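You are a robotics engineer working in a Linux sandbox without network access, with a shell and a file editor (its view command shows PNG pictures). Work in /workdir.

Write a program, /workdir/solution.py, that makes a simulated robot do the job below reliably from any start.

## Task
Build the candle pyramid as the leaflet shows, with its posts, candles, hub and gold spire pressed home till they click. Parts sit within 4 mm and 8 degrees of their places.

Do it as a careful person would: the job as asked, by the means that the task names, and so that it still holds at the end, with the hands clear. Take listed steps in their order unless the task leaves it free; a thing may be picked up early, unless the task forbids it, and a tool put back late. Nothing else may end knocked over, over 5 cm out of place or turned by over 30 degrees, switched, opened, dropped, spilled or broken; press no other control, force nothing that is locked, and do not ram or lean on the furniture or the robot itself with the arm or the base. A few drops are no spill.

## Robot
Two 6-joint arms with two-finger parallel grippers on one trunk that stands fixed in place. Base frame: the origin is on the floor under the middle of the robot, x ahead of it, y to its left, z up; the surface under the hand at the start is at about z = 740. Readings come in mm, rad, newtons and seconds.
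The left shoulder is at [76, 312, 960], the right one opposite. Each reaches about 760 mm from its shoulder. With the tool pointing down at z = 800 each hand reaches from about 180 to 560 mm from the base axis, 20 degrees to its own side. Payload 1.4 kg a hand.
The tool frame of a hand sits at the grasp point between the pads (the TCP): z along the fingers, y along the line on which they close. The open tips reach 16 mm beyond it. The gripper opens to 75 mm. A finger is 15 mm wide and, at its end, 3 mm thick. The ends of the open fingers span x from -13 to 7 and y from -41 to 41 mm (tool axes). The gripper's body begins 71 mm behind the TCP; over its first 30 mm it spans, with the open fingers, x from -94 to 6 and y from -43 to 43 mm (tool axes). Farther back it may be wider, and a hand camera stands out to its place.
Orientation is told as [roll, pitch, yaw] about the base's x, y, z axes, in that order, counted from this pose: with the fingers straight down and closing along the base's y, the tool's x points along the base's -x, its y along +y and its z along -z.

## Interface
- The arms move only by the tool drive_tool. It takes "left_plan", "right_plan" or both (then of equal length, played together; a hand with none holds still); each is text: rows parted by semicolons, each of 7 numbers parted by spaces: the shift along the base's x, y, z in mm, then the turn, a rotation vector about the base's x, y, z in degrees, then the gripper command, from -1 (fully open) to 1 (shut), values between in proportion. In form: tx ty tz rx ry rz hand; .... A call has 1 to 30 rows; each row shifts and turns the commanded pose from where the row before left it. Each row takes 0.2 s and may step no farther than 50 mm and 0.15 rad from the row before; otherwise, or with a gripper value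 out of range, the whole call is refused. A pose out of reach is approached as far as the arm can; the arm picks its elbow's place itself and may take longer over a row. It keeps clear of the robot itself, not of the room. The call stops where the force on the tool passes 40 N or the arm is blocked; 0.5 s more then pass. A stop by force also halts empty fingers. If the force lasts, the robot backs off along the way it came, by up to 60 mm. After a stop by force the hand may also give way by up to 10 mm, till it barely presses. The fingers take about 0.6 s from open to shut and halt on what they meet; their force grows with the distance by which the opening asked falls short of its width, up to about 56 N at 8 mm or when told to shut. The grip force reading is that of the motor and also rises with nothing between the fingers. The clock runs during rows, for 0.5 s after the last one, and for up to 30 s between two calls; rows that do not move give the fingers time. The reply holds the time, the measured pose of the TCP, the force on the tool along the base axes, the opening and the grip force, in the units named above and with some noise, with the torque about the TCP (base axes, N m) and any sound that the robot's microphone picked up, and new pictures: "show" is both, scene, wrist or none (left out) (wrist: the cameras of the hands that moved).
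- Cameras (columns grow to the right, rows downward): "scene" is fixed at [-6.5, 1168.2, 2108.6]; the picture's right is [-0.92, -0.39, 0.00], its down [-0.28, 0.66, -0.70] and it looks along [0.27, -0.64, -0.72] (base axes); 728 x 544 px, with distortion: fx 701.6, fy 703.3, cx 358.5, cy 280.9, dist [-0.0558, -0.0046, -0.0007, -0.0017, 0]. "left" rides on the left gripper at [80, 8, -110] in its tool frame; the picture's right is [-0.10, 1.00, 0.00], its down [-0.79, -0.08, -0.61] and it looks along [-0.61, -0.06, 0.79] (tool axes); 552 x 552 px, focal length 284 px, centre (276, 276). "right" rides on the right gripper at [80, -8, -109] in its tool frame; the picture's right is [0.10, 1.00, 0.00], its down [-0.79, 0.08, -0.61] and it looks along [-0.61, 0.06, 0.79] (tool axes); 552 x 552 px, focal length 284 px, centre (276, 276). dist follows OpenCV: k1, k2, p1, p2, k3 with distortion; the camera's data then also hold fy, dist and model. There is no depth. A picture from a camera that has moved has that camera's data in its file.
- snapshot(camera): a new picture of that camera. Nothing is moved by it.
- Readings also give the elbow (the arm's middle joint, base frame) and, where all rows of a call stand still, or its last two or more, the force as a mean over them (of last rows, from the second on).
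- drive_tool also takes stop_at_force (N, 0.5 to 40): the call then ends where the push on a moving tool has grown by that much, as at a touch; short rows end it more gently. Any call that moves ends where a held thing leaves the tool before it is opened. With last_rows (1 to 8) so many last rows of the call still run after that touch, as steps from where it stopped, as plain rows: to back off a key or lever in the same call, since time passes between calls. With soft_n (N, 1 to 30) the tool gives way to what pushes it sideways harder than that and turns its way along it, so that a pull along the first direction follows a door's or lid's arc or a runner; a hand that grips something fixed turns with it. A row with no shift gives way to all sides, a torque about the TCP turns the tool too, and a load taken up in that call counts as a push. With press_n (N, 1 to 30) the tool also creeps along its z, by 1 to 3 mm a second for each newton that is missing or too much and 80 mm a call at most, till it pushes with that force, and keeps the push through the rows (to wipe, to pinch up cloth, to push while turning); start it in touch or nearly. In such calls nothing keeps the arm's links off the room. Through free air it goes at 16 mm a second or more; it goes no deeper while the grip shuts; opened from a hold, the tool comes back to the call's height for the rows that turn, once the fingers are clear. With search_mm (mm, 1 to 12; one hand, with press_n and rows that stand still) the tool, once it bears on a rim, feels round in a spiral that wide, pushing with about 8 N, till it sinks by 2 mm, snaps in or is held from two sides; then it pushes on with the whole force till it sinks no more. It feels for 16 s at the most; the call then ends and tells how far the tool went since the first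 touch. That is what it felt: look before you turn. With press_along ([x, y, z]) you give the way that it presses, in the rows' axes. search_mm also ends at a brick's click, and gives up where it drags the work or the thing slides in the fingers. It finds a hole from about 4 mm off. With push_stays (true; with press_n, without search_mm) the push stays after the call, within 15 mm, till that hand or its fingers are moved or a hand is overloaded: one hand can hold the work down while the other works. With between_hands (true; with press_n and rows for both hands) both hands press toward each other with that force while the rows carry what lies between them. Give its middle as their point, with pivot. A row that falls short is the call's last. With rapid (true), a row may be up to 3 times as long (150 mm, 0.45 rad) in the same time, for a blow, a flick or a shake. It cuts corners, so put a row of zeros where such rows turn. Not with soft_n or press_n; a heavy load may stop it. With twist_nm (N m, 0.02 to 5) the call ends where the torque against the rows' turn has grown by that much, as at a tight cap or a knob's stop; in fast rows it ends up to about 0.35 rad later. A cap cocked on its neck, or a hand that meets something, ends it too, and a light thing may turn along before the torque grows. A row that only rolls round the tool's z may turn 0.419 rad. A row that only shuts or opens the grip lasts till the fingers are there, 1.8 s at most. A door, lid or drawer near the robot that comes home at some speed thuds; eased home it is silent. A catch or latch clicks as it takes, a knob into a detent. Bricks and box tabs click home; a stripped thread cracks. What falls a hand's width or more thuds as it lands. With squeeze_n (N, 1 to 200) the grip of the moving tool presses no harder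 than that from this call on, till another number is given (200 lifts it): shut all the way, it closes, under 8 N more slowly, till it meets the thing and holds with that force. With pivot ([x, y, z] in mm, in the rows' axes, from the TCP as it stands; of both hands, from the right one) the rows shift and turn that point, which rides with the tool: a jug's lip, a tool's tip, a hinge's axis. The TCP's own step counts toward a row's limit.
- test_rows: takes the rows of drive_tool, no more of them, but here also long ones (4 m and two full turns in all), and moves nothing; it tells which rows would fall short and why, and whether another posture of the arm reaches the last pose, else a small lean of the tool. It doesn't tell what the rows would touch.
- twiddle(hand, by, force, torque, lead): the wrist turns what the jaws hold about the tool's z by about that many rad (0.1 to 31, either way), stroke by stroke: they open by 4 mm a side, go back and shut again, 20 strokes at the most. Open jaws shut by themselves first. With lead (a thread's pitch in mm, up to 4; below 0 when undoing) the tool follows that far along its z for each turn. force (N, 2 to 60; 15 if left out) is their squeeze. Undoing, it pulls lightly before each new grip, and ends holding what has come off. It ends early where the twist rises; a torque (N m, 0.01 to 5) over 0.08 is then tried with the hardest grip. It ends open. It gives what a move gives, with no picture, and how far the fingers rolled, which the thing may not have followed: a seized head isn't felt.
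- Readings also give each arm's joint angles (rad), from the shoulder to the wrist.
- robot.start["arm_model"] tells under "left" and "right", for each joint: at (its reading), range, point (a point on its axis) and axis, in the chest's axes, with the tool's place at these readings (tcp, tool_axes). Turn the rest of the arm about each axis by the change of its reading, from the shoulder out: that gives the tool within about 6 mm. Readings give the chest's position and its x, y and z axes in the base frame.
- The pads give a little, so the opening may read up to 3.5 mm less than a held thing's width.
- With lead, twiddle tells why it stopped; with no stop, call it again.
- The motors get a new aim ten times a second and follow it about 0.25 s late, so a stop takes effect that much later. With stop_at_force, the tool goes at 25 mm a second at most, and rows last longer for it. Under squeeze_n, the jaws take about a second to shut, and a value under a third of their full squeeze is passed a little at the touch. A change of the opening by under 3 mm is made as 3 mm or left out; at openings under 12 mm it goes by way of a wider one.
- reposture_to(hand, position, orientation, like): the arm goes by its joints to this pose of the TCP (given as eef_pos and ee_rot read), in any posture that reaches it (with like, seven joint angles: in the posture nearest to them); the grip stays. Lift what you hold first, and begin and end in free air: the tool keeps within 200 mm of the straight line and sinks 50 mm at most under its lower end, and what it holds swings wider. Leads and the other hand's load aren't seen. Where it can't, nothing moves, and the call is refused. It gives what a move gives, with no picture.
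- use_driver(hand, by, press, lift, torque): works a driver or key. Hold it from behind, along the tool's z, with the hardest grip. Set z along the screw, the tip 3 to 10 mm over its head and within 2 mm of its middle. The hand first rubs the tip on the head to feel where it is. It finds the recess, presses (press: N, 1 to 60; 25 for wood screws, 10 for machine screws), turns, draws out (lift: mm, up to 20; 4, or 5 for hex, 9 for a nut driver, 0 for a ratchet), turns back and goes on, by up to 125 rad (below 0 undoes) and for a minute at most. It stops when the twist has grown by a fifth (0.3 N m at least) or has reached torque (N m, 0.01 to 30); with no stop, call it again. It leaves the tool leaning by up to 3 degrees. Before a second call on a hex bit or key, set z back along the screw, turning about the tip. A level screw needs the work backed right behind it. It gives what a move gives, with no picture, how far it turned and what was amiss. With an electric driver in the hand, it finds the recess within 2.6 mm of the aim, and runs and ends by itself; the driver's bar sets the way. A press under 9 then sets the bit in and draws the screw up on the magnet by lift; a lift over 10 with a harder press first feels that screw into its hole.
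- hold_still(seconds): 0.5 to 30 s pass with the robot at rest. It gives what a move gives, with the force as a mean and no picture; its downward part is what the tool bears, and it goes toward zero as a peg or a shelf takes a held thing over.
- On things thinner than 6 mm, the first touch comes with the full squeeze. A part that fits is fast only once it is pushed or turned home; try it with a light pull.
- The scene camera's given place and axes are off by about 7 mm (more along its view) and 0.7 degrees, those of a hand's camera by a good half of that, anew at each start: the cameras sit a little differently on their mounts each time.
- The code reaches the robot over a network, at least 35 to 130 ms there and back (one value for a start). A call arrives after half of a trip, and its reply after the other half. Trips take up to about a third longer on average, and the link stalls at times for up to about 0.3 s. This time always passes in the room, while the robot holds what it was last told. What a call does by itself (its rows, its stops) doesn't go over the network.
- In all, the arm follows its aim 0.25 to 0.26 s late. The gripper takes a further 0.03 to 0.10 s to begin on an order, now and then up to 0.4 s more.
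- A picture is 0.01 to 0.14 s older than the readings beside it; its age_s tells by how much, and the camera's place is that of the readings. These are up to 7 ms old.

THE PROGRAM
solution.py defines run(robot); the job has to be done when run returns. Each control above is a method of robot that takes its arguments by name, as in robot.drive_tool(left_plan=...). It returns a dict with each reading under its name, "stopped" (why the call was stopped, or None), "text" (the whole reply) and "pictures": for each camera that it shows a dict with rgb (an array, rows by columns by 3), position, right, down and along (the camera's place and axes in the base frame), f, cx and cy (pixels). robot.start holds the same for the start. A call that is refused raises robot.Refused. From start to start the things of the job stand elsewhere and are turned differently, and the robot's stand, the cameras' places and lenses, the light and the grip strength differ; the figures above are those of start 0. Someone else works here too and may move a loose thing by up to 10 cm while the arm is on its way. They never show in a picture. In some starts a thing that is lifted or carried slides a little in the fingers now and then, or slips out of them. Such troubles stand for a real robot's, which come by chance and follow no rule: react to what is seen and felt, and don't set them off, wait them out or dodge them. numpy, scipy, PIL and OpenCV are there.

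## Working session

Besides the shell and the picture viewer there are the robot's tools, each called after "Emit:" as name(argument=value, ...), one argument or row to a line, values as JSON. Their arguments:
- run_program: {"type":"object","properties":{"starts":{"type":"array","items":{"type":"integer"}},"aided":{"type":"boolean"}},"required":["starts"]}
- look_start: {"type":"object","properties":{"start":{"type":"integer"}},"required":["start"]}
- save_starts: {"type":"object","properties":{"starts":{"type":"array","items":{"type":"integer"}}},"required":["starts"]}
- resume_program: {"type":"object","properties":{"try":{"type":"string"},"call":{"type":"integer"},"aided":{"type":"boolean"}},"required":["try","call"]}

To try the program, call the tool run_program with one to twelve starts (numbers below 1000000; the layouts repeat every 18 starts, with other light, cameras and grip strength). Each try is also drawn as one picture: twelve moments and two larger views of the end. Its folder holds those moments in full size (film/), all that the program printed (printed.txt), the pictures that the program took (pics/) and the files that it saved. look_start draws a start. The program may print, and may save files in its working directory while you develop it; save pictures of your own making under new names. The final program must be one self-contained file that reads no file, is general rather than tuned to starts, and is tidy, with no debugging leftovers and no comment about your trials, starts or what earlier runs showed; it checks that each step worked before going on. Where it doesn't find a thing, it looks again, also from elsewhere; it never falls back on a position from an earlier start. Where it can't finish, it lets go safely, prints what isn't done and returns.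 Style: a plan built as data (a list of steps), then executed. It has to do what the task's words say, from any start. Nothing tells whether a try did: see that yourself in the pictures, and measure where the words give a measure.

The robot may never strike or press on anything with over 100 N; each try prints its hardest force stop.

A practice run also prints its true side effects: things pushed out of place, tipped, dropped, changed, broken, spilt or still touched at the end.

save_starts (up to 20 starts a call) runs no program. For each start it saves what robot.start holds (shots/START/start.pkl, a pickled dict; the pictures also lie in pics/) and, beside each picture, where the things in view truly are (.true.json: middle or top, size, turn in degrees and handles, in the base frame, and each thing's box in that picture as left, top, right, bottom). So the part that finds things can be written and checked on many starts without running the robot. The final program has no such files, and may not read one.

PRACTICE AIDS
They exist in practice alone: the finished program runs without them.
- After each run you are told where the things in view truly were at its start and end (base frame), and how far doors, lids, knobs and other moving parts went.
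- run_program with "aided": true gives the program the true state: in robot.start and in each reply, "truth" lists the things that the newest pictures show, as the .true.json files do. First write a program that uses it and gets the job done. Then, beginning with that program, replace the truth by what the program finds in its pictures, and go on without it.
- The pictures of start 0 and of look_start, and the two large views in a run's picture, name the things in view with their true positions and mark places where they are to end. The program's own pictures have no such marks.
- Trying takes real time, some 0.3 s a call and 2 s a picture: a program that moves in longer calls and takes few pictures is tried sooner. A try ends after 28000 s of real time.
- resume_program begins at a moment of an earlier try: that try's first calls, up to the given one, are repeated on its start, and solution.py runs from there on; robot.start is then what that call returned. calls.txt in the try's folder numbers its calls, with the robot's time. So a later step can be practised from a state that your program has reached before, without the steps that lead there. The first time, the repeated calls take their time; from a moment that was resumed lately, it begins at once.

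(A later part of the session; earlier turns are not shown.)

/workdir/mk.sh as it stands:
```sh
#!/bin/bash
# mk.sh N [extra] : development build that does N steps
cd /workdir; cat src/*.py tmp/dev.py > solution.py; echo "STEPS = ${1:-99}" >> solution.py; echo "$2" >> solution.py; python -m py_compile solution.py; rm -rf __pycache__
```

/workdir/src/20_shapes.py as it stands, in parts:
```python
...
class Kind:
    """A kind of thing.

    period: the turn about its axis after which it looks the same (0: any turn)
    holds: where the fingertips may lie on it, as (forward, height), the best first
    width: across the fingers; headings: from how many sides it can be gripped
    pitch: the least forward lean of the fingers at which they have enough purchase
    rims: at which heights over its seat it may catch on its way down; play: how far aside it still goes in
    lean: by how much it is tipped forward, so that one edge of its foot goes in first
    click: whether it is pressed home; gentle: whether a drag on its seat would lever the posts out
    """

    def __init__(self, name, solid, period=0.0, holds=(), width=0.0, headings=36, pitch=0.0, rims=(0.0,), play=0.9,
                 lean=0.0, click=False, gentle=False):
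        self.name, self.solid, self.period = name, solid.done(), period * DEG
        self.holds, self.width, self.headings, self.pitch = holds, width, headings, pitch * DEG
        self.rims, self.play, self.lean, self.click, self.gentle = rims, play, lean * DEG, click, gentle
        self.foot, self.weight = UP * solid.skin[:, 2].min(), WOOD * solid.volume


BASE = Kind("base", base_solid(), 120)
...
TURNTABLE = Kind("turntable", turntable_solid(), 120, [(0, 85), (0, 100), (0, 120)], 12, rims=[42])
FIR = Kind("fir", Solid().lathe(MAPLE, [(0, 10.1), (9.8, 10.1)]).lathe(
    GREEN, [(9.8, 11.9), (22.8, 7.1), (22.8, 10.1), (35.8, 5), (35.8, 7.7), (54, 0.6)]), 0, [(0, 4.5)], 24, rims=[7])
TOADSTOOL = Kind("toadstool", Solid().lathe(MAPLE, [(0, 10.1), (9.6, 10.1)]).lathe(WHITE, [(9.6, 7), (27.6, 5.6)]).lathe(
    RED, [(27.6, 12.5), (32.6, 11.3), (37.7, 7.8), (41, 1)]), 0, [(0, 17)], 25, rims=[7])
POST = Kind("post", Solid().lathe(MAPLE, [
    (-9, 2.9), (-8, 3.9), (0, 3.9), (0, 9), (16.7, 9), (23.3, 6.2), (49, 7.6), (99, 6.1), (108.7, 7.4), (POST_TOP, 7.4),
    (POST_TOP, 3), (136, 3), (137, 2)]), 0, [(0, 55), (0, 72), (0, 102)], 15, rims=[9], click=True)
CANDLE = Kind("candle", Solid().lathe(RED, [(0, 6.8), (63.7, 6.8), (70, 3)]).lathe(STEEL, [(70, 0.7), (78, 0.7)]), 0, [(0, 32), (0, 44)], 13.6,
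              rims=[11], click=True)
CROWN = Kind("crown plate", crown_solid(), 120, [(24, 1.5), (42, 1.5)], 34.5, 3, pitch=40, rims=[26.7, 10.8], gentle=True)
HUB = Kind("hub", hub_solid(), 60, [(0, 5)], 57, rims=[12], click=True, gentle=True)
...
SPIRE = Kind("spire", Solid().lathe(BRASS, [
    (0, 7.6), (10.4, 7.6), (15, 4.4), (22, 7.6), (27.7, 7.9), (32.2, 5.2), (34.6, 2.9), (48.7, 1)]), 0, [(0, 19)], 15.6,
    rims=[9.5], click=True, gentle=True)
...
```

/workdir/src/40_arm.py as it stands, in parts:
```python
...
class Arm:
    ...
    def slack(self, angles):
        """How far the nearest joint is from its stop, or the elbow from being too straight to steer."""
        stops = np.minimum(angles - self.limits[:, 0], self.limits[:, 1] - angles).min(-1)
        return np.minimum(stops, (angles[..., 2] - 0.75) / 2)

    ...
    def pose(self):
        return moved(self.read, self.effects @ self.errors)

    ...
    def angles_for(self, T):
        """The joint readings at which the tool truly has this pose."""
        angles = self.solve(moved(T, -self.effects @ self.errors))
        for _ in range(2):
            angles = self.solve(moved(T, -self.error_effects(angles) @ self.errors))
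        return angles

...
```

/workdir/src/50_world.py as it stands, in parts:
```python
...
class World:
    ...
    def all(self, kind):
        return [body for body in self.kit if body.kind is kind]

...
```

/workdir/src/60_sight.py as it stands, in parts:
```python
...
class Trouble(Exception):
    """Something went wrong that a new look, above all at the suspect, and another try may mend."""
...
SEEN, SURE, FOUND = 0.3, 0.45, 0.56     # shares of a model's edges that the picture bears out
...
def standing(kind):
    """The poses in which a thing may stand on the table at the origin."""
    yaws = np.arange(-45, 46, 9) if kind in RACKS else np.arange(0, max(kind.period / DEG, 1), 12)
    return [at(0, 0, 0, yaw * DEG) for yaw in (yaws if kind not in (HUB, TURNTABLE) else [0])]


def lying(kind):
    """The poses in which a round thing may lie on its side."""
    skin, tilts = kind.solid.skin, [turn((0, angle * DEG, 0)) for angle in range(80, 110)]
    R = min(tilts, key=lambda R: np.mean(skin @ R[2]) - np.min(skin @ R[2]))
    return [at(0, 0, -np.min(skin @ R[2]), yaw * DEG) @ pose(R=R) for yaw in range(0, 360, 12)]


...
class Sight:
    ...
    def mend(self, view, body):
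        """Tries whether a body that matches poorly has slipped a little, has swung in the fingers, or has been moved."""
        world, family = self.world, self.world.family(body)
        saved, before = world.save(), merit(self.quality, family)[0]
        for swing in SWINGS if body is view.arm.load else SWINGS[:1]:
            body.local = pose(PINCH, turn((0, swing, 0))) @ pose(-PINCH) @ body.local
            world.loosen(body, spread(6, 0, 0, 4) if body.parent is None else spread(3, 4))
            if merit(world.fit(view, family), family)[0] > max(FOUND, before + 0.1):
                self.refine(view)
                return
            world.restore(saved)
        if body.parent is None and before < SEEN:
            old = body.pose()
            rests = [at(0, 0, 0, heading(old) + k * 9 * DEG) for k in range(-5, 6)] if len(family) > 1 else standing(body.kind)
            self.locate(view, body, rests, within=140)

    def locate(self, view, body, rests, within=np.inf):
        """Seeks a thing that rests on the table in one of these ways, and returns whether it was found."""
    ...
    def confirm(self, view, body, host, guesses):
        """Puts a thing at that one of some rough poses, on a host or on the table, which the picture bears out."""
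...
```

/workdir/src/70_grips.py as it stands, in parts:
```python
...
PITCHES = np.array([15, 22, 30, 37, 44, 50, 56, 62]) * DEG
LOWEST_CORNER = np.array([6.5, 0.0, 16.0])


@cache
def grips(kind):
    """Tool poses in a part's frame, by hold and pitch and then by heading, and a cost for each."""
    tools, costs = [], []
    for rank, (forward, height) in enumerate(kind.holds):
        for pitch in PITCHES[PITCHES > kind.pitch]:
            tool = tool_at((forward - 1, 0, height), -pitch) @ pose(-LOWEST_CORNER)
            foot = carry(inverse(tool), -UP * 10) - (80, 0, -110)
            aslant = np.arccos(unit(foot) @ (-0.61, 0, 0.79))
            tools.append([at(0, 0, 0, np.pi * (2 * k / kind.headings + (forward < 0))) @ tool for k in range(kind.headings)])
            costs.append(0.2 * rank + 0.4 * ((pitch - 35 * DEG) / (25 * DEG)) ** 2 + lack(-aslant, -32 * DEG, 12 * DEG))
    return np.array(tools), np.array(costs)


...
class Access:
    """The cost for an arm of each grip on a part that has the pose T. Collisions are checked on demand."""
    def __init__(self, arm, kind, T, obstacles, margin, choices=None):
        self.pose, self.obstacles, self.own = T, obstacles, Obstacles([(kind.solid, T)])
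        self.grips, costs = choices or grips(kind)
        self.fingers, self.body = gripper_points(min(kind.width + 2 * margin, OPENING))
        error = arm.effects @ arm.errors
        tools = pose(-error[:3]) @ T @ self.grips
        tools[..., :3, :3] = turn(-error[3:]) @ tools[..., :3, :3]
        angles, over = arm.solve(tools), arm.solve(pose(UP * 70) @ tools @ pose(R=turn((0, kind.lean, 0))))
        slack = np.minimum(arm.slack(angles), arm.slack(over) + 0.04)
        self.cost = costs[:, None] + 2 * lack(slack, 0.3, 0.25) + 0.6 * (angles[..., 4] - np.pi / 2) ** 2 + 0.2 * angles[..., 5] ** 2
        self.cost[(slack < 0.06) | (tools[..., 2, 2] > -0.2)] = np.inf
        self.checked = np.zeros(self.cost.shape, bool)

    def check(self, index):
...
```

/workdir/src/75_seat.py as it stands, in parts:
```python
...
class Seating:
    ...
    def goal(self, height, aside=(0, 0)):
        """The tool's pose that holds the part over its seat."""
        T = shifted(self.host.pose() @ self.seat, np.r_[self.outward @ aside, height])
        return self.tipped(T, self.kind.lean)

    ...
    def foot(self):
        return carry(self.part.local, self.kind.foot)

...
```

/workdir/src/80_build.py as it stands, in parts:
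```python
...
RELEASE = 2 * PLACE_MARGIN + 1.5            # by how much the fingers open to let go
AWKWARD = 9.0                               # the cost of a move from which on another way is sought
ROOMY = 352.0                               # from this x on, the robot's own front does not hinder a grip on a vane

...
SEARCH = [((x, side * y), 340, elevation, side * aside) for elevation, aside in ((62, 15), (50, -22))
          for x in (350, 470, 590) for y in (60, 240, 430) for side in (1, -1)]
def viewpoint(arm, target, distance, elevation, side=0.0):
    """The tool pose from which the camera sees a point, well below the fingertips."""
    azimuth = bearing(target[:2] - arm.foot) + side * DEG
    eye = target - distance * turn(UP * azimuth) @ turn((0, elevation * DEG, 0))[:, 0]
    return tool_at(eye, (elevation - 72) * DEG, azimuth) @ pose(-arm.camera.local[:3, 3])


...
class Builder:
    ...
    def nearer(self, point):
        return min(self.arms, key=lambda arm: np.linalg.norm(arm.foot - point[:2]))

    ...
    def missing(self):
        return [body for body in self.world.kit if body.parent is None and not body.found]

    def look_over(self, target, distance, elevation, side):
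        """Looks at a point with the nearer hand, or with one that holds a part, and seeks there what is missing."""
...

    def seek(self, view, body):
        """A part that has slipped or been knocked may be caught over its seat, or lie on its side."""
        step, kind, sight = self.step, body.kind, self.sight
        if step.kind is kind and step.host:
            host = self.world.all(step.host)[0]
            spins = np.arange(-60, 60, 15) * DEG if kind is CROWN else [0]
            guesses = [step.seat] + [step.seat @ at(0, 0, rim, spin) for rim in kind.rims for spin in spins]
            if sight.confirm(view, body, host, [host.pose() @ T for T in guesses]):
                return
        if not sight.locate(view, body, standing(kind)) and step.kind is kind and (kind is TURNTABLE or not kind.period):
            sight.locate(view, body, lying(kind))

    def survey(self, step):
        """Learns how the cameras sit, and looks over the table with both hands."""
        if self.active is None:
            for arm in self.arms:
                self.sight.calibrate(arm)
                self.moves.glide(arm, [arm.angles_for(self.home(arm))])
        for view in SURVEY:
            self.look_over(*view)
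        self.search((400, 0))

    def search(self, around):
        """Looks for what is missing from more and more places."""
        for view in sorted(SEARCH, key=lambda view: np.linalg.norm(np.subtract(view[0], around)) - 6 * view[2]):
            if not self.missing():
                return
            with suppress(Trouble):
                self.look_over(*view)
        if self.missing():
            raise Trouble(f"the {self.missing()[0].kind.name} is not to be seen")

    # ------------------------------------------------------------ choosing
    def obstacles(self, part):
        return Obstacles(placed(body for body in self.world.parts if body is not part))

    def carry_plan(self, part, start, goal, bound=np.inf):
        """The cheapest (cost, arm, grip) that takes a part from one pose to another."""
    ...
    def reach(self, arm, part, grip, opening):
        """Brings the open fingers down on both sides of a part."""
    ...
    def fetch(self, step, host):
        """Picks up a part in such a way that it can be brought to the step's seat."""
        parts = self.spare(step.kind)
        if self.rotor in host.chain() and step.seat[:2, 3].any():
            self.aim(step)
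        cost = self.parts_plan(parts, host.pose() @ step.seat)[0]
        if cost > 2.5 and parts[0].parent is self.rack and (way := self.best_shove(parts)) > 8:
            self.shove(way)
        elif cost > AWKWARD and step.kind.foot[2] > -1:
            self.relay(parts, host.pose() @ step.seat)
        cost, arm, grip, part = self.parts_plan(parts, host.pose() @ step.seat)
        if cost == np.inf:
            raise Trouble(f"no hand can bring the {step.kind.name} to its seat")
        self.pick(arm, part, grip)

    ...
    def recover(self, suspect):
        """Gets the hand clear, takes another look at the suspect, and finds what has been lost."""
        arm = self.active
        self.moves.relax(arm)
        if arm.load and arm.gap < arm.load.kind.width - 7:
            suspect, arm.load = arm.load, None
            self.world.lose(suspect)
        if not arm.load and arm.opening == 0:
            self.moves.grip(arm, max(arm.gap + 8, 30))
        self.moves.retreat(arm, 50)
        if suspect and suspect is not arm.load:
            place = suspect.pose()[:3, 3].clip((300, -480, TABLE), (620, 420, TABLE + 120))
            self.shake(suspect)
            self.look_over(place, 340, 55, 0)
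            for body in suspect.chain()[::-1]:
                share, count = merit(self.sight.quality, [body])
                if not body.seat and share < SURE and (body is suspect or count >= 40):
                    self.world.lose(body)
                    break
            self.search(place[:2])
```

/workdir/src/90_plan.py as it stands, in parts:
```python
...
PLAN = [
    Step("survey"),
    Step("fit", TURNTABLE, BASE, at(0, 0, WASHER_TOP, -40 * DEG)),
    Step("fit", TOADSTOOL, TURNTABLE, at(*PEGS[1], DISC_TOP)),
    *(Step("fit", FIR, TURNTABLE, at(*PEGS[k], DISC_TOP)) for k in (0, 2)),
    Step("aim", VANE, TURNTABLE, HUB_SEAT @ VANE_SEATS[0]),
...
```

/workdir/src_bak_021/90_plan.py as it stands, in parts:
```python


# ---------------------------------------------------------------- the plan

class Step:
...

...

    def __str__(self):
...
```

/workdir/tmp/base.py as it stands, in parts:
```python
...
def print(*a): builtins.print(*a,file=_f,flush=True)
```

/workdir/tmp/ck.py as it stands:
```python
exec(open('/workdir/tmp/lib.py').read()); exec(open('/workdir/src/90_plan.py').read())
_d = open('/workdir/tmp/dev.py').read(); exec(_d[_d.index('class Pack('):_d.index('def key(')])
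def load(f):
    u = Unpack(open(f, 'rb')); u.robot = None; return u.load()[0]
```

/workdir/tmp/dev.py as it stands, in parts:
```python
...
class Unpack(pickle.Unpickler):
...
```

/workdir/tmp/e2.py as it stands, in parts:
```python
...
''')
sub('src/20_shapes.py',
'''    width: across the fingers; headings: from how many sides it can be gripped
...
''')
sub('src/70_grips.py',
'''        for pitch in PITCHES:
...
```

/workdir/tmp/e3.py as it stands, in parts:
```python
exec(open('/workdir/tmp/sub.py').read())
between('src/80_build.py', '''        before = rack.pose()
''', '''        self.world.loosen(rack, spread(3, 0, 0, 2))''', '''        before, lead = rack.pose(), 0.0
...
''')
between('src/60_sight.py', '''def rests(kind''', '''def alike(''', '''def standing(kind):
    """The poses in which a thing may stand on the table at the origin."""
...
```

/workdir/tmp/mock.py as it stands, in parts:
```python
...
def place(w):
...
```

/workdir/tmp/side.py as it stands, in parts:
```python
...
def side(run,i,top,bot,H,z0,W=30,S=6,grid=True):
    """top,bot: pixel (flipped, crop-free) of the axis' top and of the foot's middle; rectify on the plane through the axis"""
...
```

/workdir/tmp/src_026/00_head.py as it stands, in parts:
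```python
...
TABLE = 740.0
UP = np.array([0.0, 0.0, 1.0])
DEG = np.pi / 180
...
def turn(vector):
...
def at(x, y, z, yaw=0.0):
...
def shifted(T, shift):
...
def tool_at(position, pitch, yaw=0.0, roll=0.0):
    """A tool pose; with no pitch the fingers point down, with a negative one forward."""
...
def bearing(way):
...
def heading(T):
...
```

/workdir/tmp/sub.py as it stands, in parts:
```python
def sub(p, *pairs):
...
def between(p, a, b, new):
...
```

```bash
cd /workdir && cat > tmp/e4.py <<'E'
exec(open('/workdir/tmp/sub.py').read())
between('src/80_build.py', '''    def seek(self''', '''    def survey(self''', '''    def seek(self, view, body):
        """A part that has slipped or been knocked may also be caught over its seat, or lie on its side."""
        step, kind, sight = self.step, body.kind, self.sight
        rack, seat = body.stock
        if rack and sight.confirm(view, body, rack, [rack.pose() @ seat]):
            return
        if step.kind is kind and step.host:
            host = self.world.all(step.host)[0]
            spins = np.arange(-60, 60, 15) * DEG if kind is CROWN else [0]
            guesses = [step.seat] + [step.seat @ at(0, 0, rim, spin) for rim in kind.rims for spin in spins]
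            if sight.confirm(view, body, host, [host.pose() @ T for T in guesses]):
                return
        if kind.stands and sight.locate(view, body, standing(kind)):
            return
        if step.action != "survey" and (kind is TURNTABLE or not kind.period):
            sight.locate(view, body, lying(kind))

''')
sub('src/80_build.py', 'step.kind.foot[2] > -1', 'step.kind.stands',
'''            self.search(place[:2])
''', '''        self.search()
''',
'''        self.search((400, 0))
''', '''        self.search()
''',
'''    def search(self, around):
        """Looks for what is missing from more and more places."""
        for view in sorted(SEARCH, key=lambda view: np.linalg.norm(np.subtract(view[0], around)) - 6 * view[2]):
            if not self.missing():
                return
            with suppress(Trouble):
                self.look_over(*view)
        if self.missing():
            raise Trouble(f"the {self.missing()[0].kind.name} is not to be seen")
''', '''    def search(self):
        """Looks for what is missing from more and more places, beginning where it was last."""
        for body in self.missing():
            last = body.pose()[:2, 3]
            for view in sorted(SEARCH, key=lambda view: np.linalg.norm(view[0] - last) - 6 * view[2]):
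                if not body.found:
                    with suppress(Trouble):
                        self.look_over(*view)
            if not body.found:
                raise Trouble(f"the {body.kind.name} is not to be seen")
''')
sub('src/20_shapes.py', '''WOOD * solid.volume
''', '''WOOD * solid.volume
        self.stands = self.foot[2] > -1
''')
sub('src/60_sight.py', '''        if body.parent is None and before < SEEN:
''', '''        if body.parent is None and before < SEEN and body.pose()[2, 2] > 0.9:
''')
E
python tmp/e4.py && ./mk.sh 99 && python tmp/mock.py 7; grep -h "shove\|TROUBLE\|relay" /tmp/mock/out.txt; cat > tmp/z6.py <<'E'
exec(open('/workdir/tmp/ck.py').read())
f = sorted(glob.glob('/workdir/runs/029_start5/ck_*.pkl'))[0]; b = load(f); w = b.world
for x in (300, 450, 500, 620):
    print(x, [round(float(b.nearer(np.array([x, y])).slack(b.nearer(np.array([x, y])).angles_for(viewpoint(b.nearer(np.array([x, y])), np.array([x, y, z]), 340, 55, 0)))), 2) for z in (740, 860) for y in (-480, -300, -50, 50, 300)])
import time
for kind, seat in ((FIR, at(470, -10, 770)), (TOADSTOOL, at(470, -10, 770)), (CANDLE, at(420, 20, 761)), (POST, at(420, 20, 760)), (SPIRE, at(470, -40, 936)), (TURNTABLE, at(460, -37, 763))):
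    p = w.all(kind)[0]; L = lying(kind); print(kind.name, L[0][:3, 2:].T.round(2))
    for spot in ((330, 60), (600, -150)):
        t = time.time(); out = []
        for T in L[::2]:
            c, arm, g = b.carry_plan(p, shifted(T, (*spot, TABLE)), seat); out.append('  - ' if c == np.inf else '%s%3.1f' % (arm.name[0], c))
        print('  ', spot, ' '.join(out), '%.0fs' % (time.time() - t))
E
cat tmp/lib.py; python tmp/z6.py
```

```text
fit the crown plate: no hand can bring the crown plate to its seat
fit the crown plate: no hand can bring the crown plate to its seat
fit the crown plate: no hand can bring the crown plate to its seat
fit the crown plate: no hand can bring the crown plate to its seat
fit the crown plate: no hand can bring the crown plate to its seat
GAVE UP at 12
7 calls 196 time 359.99999999999955 real 80.74406337738037
139  260   33   relay  <518.6 -105.4 761.6 p0 h10>
188  348   36   relay  <462.0 -38.0 885.8 p0 h10>
188  348   45   TROUBLE no hand can bring the crown plate to its seat
190  351   46   relay  <462.0 -38.0 885.8 p0 h10>
190  351   54   TROUBLE no hand can bring the crown plate to its seat
192  354   54   relay  <462.0 -38.0 885.8 p0 h10>
192  354   63   TROUBLE no hand can bring the crown plate to its seat
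194  356   63   relay  <462.0 -38.0 885.8 p0 h10>
194  356   71   TROUBLE no hand can bring the crown plate to its seat
196  359   71   relay  <462.0 -38.0 885.8 p0 h10>
196  359   80   TROUBLE no hand can bring the crown plate to its seat
import pickle,sys,time,os,json,glob
for f in sorted(glob.glob('/workdir/src/[0-8]*.py')): exec(compile(open(f).read(),f,'exec'))
np.set_printoptions(linewidth=220,suppress=True,precision=2)
NAMES={'pyramid base':BASE,'turntable':TURNTABLE,'little fir':FIR,'little toadstool':TOADSTOOL,'crown plate':CROWN,'fan vane':VANE,'turned post':POST,'red candle':CANDLE,'fan hub':HUB}
def shot(k):
    d=pickle.load(open(f'/workdir/shots/{k}/start.pkl','rb')); d['truth']=[t for c in ('scene','left','right') for t in json.load(open(f'/workdir/shots/{k}/pics/000_{c}.true.json'))['things']]; return d
def draw(v,bodies,sc=2,flip=True):
    im=cv2.resize(v.rgb.astype('u1')[:,:,::-1],None,fx=sc,fy=sc,interpolation=cv2.INTER_CUBIC)
    for b in bodies:
        s,T=b if isinstance(b,tuple) else (b.solid,b.pose())
        for p in v.outline(s,T)[1]:
            q=((p+.5)*sc-.5)*16; cv2.circle(im,tuple(int(x) for x in q),int(6*min(sc,2)),(255,0,255),-1,cv2.LINE_AA,4)
    return im[::-1,::-1].copy() if flip else im
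300 [0.62, 0.5, 0.67, 0.64, 0.47, 0.15, 0.06, 0.19, 0.17, 0.03]
450 [0.52, 0.61, 0.45, 0.45, 0.6, 0.17, 0.19, 0.13, 0.1, 0.16]
500 [0.41, 0.5, 0.33, 0.33, 0.5, 0.09, 0.16, -0.01, -0.03, 0.12]
620 [-0.04, 0.13, -0.26, -0.26, 0.13, -0.26, -0.26, -0.26, -0.26, -0.26]
fir [[ 0.99  0.   -0.16]
 [ 0.    0.   13.56]]
   (330, 60)   -    -    -  l4.6   -    -    -    -    -    -  l4.4   -    -    -    -  3s
   (600, -150)   -    -    -    -    -    -    -    -    -    -    -    -    -    -    -  1s
toadstool [[ 1.    0.    0.07]
 [ 0.    0.   10.31]]
   (330, 60) l2.6 l0.8 l0.8 l1.1   -  r4.2 r1.6 r3.2 l3.1 l1.0 l0.6 l1.4 l4.1 r2.9 r3.9 2s
   (600, -150)   -    -    -    -    -  r5.1 r4.7   -    -    -    -  r1.9   -    -    -  1s
candle [[1.   0.   0.  ]
 [0.   0.   6.21]]
   (330, 60)   -    -    -  l2.9   -    -  r3.0   -    -  l2.5 l2.0 l3.2 r5.0   -    -  2s
   (600, -150)   -    -    -    -    -    -  r5.0   -    -    -    -  r3.5   -    -    -  1s
post [[ 1.    0.   -0.02]
 [ 0.    0.    9.77]]
   (330, 60)   -  l2.8 l3.7 l1.6 l3.4   -    -    -    -  l2.3 l1.3 l3.1 r4.6   -    -  3s
   (600, -150)   -    -    -    -    -    -    -    -    -    -    -  r2.3   -    -    -  1s
spire [[1.   0.   0.03]
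 [0.   0.   7.11]]
   (330, 60) l2.5 l3.9   -  l2.3   -    -  r1.9 r3.3 l3.7 l1.6 l1.3 l1.8 r4.8 r3.0 r3.1 1s
   (600, -150)   -    -    -    -    -    -  r4.1   -    -    -    -  r2.5   -    -    -  0s
turntable [[ 0.97  0.   -0.26]
 [ 0.    0.   46.65]]
   (330, 60)   -    -    -  l3.3 l3.7   -    -    -    -    -    -    -  r6.8   -    -  3s
   (600, -150)   -    -    -    -    -    -    -    -    -    -  r9.2 r3.5   -    -    -  1s
```

```bash
cd /workdir && cat > tmp/z7.py <<'E'
exec(open('/workdir/tmp/ck.py').read())
import re
CROWN.pitch = 0
def costs(A):
    raw = A.cost.copy()
    for k in np.ndindex(A.cost.shape):
        if A.cost[k] < np.inf: A.check(k)
    raw, c = raw.min(1), A.cost.min(1)
    return ' '.join('  - ' if r == np.inf else '  x ' if c == np.inf else '%4.1f' % c for r, c in zip(raw, c))
print(' ' * 11, '   '.join('%2.0f' % (p / DEG) for p in np.r_[PITCHES, PITCHES]))
for n in (100, 101, 102, 103, 104, 105, 106, 107, 109, 110):
    for f in glob.glob(f'/workdir/runs/026_start{n}/ck_*.pkl'):
        u = Unpack(open(f, 'rb')); u.robot = None; b, i, c = u.load()
        if i == 12: break
    w = b.world; p = w.all(CROWN)[0]; arm = b.arms[1]; goal = b.base.pose() @ PLAN[12].seat
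    print(n, 'pick  ', costs(Access(arm, CROWN, p.pose(), b.obstacles(p), 5)))
    for arm in b.arms: print(n, arm.name[:4], ' ', costs(Access(arm, CROWN, goal, b.obstacles(p), 3)), goal[:2, 3].round(), round(heading(goal) / DEG))
E
python tmp/z7.py
```

```text
            15   22   30   37   44   50   56   62   15   22   30   37   44   50   56   62
100 pick     -   2.0  1.3  2.2   x    x    x    x   4.2   -   1.6  1.5  2.4   x    x    x 
100 left     -    -    -    -   1.0  0.3  0.3  0.5   -    -    -    -    -   0.8  0.6  0.7 [500. -54.] -20
100 righ     -    -    -    -   1.0  0.7  0.9  1.2   -    -    -    -   1.6  1.1  1.1  1.3 [500. -54.] -20
101 pick    1.6  1.4   x    x    x    x    x    x   2.3  1.6  2.4   x    x    x    x    x 
101 left     -    -    -    -    -   1.7  0.9  0.9   -    -    -    -    -    -   1.4  1.1 [504. -34.] 9
101 righ     -    -    -   0.4  0.1  0.2  0.4  0.6   -    -    -   1.3  0.3  0.4  0.6  0.8 [504. -34.] 9
102 pick    2.3  1.4   x    x    x    x    x    x   4.0  1.8  2.9   x    x    x    x    x 
102 left     -    -    -    -    -    -    -   1.9   -    -    -    -    -    -    -   2.5 [509. -62.] 14
102 righ     -    -   1.8  0.2  0.1  0.2  0.3  0.5   -    -    -   0.9  0.3  0.4  0.5  0.7 [509. -62.] 14
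103 pick    1.5  1.4  2.9   x    x    x    x    x   1.8  1.6  3.5   x    x    x    x    x 
103 left     -    -    -    -    -   1.5  0.7  0.7   -    -    -    -    -    -   1.2  0.9 [501. -67.] -2
103 righ     -    -   1.0  0.1  0.2  0.3  0.5  0.7   -    -    -   0.5  0.4  0.5  0.7  0.9 [501. -67.] -2
104 pick    2.2  1.4  2.8   x    x    x    x    x   3.0  1.8   x    x    x    x    x    x 
104 left     -    -    -    -   0.6  0.4  0.5  0.7   -    -    -    -   1.3  0.6  0.7  0.9 [462. -51.] -6
104 righ     -    -   0.5  0.2  0.3  0.5  0.6  0.9   -    -   1.1  0.4  0.5  0.7  0.8  1.1 [462. -51.] -6
105 pick    2.1  1.4  1.3  1.8   x    x    x    x   2.8  1.7  1.5  1.5  2.3   x    x    x 
105 left     -    -    -    -    -    -   1.1  0.8   -    -    -    -    -    -   2.0  1.1 [498. -92.] -2
105 righ     -    -   0.3  0.1  0.2  0.3  0.4  0.7   -    -   0.9  0.3  0.4  0.5  0.7  0.8 [498. -92.] -2
106 pick    1.7  1.4  3.4   x    x    x    x    x   2.6  1.6  3.7   x    x    x    x    x 
106 left     -    -    -    -   0.4  0.2  0.4  0.6   -    -    -    -   1.2  0.5  0.6  0.8 [485. -38.] -13
106 righ     -    -    -   0.8  0.4  0.5  0.7  1.0   -    -    -   1.5  0.7  0.7  0.9  1.2 [485. -38.] -13
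107 pick    1.5  1.4  2.3   x    x    x    x    x   1.7  1.6  1.5  2.8   x    x    x    x 
107 left     -    -    -    -    -   1.3  0.8  0.9   -    -    -    -    -   2.2  1.1  1.1 [465. -75.] 2
107 righ     -   1.3  0.1  0.1  0.2  0.3  0.5  0.7   -    -   0.5  0.3  0.4  0.5  0.7  0.9 [465. -75.] 2
109 pick     -   2.3  1.3  1.2  2.1   x    x    x    -    -   1.7  1.4  2.3   x    x    x 
109 left     -    -    -    -    -   1.1  0.8  0.9   -    -    -    -    -   1.9  1.1  1.1 [468. -64.] 3
109 righ     -   2.0  0.2  0.1  0.2  0.3  0.5  0.7   -    -   0.8  0.3  0.4  0.5  0.7  0.9 [468. -64.] 3
110 pick    1.6  1.4  2.9   x    x    x    x    x   2.3  1.6  3.6   x    x    x    x    x 
110 left     -    -    -    -    -    -    -   2.3   -    -    -    -    -    -    -   3.0 [500. -72.] 11
110 righ     -    -   0.4  0.0  0.1  0.2  0.3  0.5   -    -   1.3  0.3  0.3  0.4  0.6  0.7 [500. -72.] 11
```

```bash
cd /workdir && for n in 100 101 102 103 104 105 106 107 109 110; do echo "== $n"; awk '/=== STEP 12/{p=1} /=== STEP 13/{p=0} p' runs/026_start$n/out.txt | awk '/ pick /{printf "%s ", $10} / grip 0.00/{printf "gap %s ", $7} /^ *[0-9]+ +[0-9]+ +[0-9]+ +look.*OFF/{ match($0,/OFF \[[^]]*\] tilt [0-9.]*/); s=substr($0,RSTART+5,RLENGTH-5); gsub(/ +/," ",s); n=split(s,a," "); if (a[n-2]+0>5) printf "[z%s t%s] ", a[n-2]+0, a[n]} /TROUBLE/{printf "T "} /pop/{printf "POP "}' | cut -c1-330; echo; done
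```

```text
== 100
18.5 gap 33.0 [z43.47 t0.1] [z27.33 t0.2] [z27.33 t0.5] [z27.28 t0.4] [z10.88 t0.5] 

== 101
19.8 gap 37.1 19.2 gap 38.6 [z45.73 t1.3] [z27.86 t0.2] [z26.97 t0.5] [z27.39 t0.4] [z27.26 t0.2] [z27.62 t1.3] [z10.71 t0.2] POP [z12.57 t0.5] 

== 102
19.6 gap 37.6 [z54.59 t1.2] T [z25.08 t0.8] T T T T T T T 

== 103
19.6 gap 37.8 [z53.81 t0.7] [z26.98 t0.8] [z27.92 t6.6] [z8.17 t0.2] [z11.31 t0.2] [z13.76 t0.1] 

== 104
19.6 gap 38.4 [z49.56 t1.8] [z26.91 t4.0] [z26.52 t1.2] [z26.65 t1.1] [z26.72 t0.8] [z7.63 t1.4] [z10.57 t0.2] [z10.62 t0.1] [z10.43 t0.1] 

== 105
19.6 gap 38.3 [z38.94 t1.9] [z27.56 t0.5] [z26.99 t8.5] [z27.48 t1.9] [z28.27 t0.5] [z7.79 t0.3] [z11.33 t0.4] [z13.68 t0.5] POP POP 

== 106
19.8 gap 37.7 19.2 gap 39.3 [z47.24 t0.7] [z31.87 t0.1] [z28.38 t0.1] [z11.87 t0.2] [z13.89 t0.2] [z12.79 t0.3] 

== 107
19.6 gap 32.5 [z44.93 t1.0] [z27.22 t0.2] [z27.38 t0.2] [z27.64 t0.2] [z12.92 t0.1] 

== 109
19.2 gap 38.5 [z42.97 t1.0] [z28.65 t0.2] [z26.62 t0.4] [z9.86 t0.1] 

== 110
19.6 gap 37.9 [z49.36 t0.4] [z27.45 t0.9] [z23.47 t8.5] [z27.03 t0.5] T T T T T T 
```

```bash
cd /workdir && cat > tmp/e5.py <<'E'
exec(open('/workdir/tmp/sub.py').read())
sub('src/20_shapes.py', 'pitch=40', 'pitch=33',
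 'pitch: the least forward lean of the fingers at which they have enough purchase', 'pitch: the least forward lean of the fingers at which a touch on its seat does not tip it in the grip')
sub('src/70_grips.py', 'PITCHES[PITCHES > kind.pitch]', 'PITCHES',
'''LOWEST_CORNER = np.array([6.5, 0.0, 16.0])
''', '''LOWEST_CORNER = np.array([6.5, 0.0, 16.0])
AWKWARD = 9.0       # the cost of a move from which on another way is sought
''',
'''        self.cost[(slack < 0.06)''', '''        self.cost += AWKWARD * (T[2, 3] > TABLE + 50) * (-self.grips[..., 2, 2] > np.cos(kind.pitch))
        self.cost[(slack < 0.06)''')
sub('src/80_build.py', '''AWKWARD = 9.0                               # the cost of a move from which on another way is sought
''', '',
'''    """The tool pose from which the camera sees a point, well below the fingertips."""
    azimuth = bearing(target[:2] - arm.foot) + side * DEG
    eye = target - distance * turn(UP * azimuth) @ turn((0, elevation * DEG, 0))[:, 0]
    return tool_at(eye, (elevation - 72) * DEG, azimuth) @ pose(-arm.camera.local[:3, 3])
''', '''    """The tool pose from which the camera sees a point, well below the fingertips; a flatter one if that is out of reach."""
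    azimuth = bearing(target[:2] - arm.foot) + side * DEG
    eye = target - distance * turn(UP * azimuth) @ turn((0, elevation * DEG, 0))[:, 0]
    tool = tool_at(eye, (elevation - 72) * DEG, azimuth) @ pose(-arm.camera.local[:3, 3])
    if elevation > 35 and arm.slack(arm.angles_for(tool)) < 0.02:
        return viewpoint(arm, target, distance, elevation - 4, side)
    return tool
''')
E
python tmp/e5.py && ./mk.sh 99 && for k in 0 2 7 9 11 12; do python tmp/mock.py $k | tail -2; grep -h "shove\|TROUBLE\|relay\|pick right crown\|pick left crown" /tmp/mock/out.txt; done
```

```text
0 calls 371 time 721.3 real 52.2208685874939
139  257   38   relay  <505.4 -116.4 761.6 p0 h9>
188  347   40   relay  <450.0 -48.0 885.8 p0 h9>
188  347   43    pick right crown plate <23.0 0.0 18.8 p21 h0>
201  374   43   pick right crown plate <18.6 0.0 18.2 p37 h0>
270  507   47   shove 57
347  674   51  shove -56.89
2 calls 356 time 689.2 real 35.584681034088135
140  258   22   relay  <549.7 -133.4 761.6 p0 h11>
189  345   24   relay  <492.0 -67.0 885.8 p0 h11>
189  345   26    pick right crown plate <23.0 0.0 18.8 p21 h0>
201  369   27   pick right crown plate <18.6 0.0 18.2 p37 h0>
7 calls 360 time 692.9999999999997 real 43.654393672943115
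139  260   30   relay  <518.6 -105.4 761.6 p0 h10>
188  348   33   relay  <462.0 -38.0 885.8 p0 h10>
188  348   35    pick right crown plate <23.0 0.0 18.8 p21 h0>
200  372   36   pick right crown plate <18.6 0.0 18.2 p37 h0>
9 calls 359 time 702.6999999999997 real 42.079352617263794
139  260   30   relay  <511.3 -104.4 761.6 p0 h1>
188  348   32   pick right crown plate <36.6 0.0 18.2 p37 h0>
238  443   35   shove 45
335  655   41  shove -45.05
11 calls 372 time 723.1999999999998 real 41.49282741546631
139  256   28   relay  <555.2 -106.3 761.6 p0 h8>
188  343   30   relay  <501.0 -37.0 885.8 p0 h8>
188  343   32    pick right crown plate <23.0 0.0 18.8 p21 h0>
200  367   33   pick right crown plate <18.6 0.0 18.2 p37 h0>
229  418   34   shove 66
346  672   40  shove -65.93
12 calls 361 time 710.4999999999999 real 53.310325384140015
134  251   39   relay  <569.2 -123.2 761.6 p0 h14>
183  337   41   relay  <507.0 -61.0 885.8 p0 h14>
183  337   43    pick right crown plate <23.0 0.0 18.8 p21 h0>
195  362   44   pick right crown plate <18.6 0.0 18.2 p37 h0>
284  541   48   shove 45
341  670   52  shove -44.93
```

```bash
cd /workdir && ./mk.sh 99 "MAX_TROUBLES=18; MAX_CALLS=1100" && cp -r src tmp/src_030 && df -h /workdir | tail -1
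```

```text
/dev/vda        252G  6.9G   75G   9% /
```

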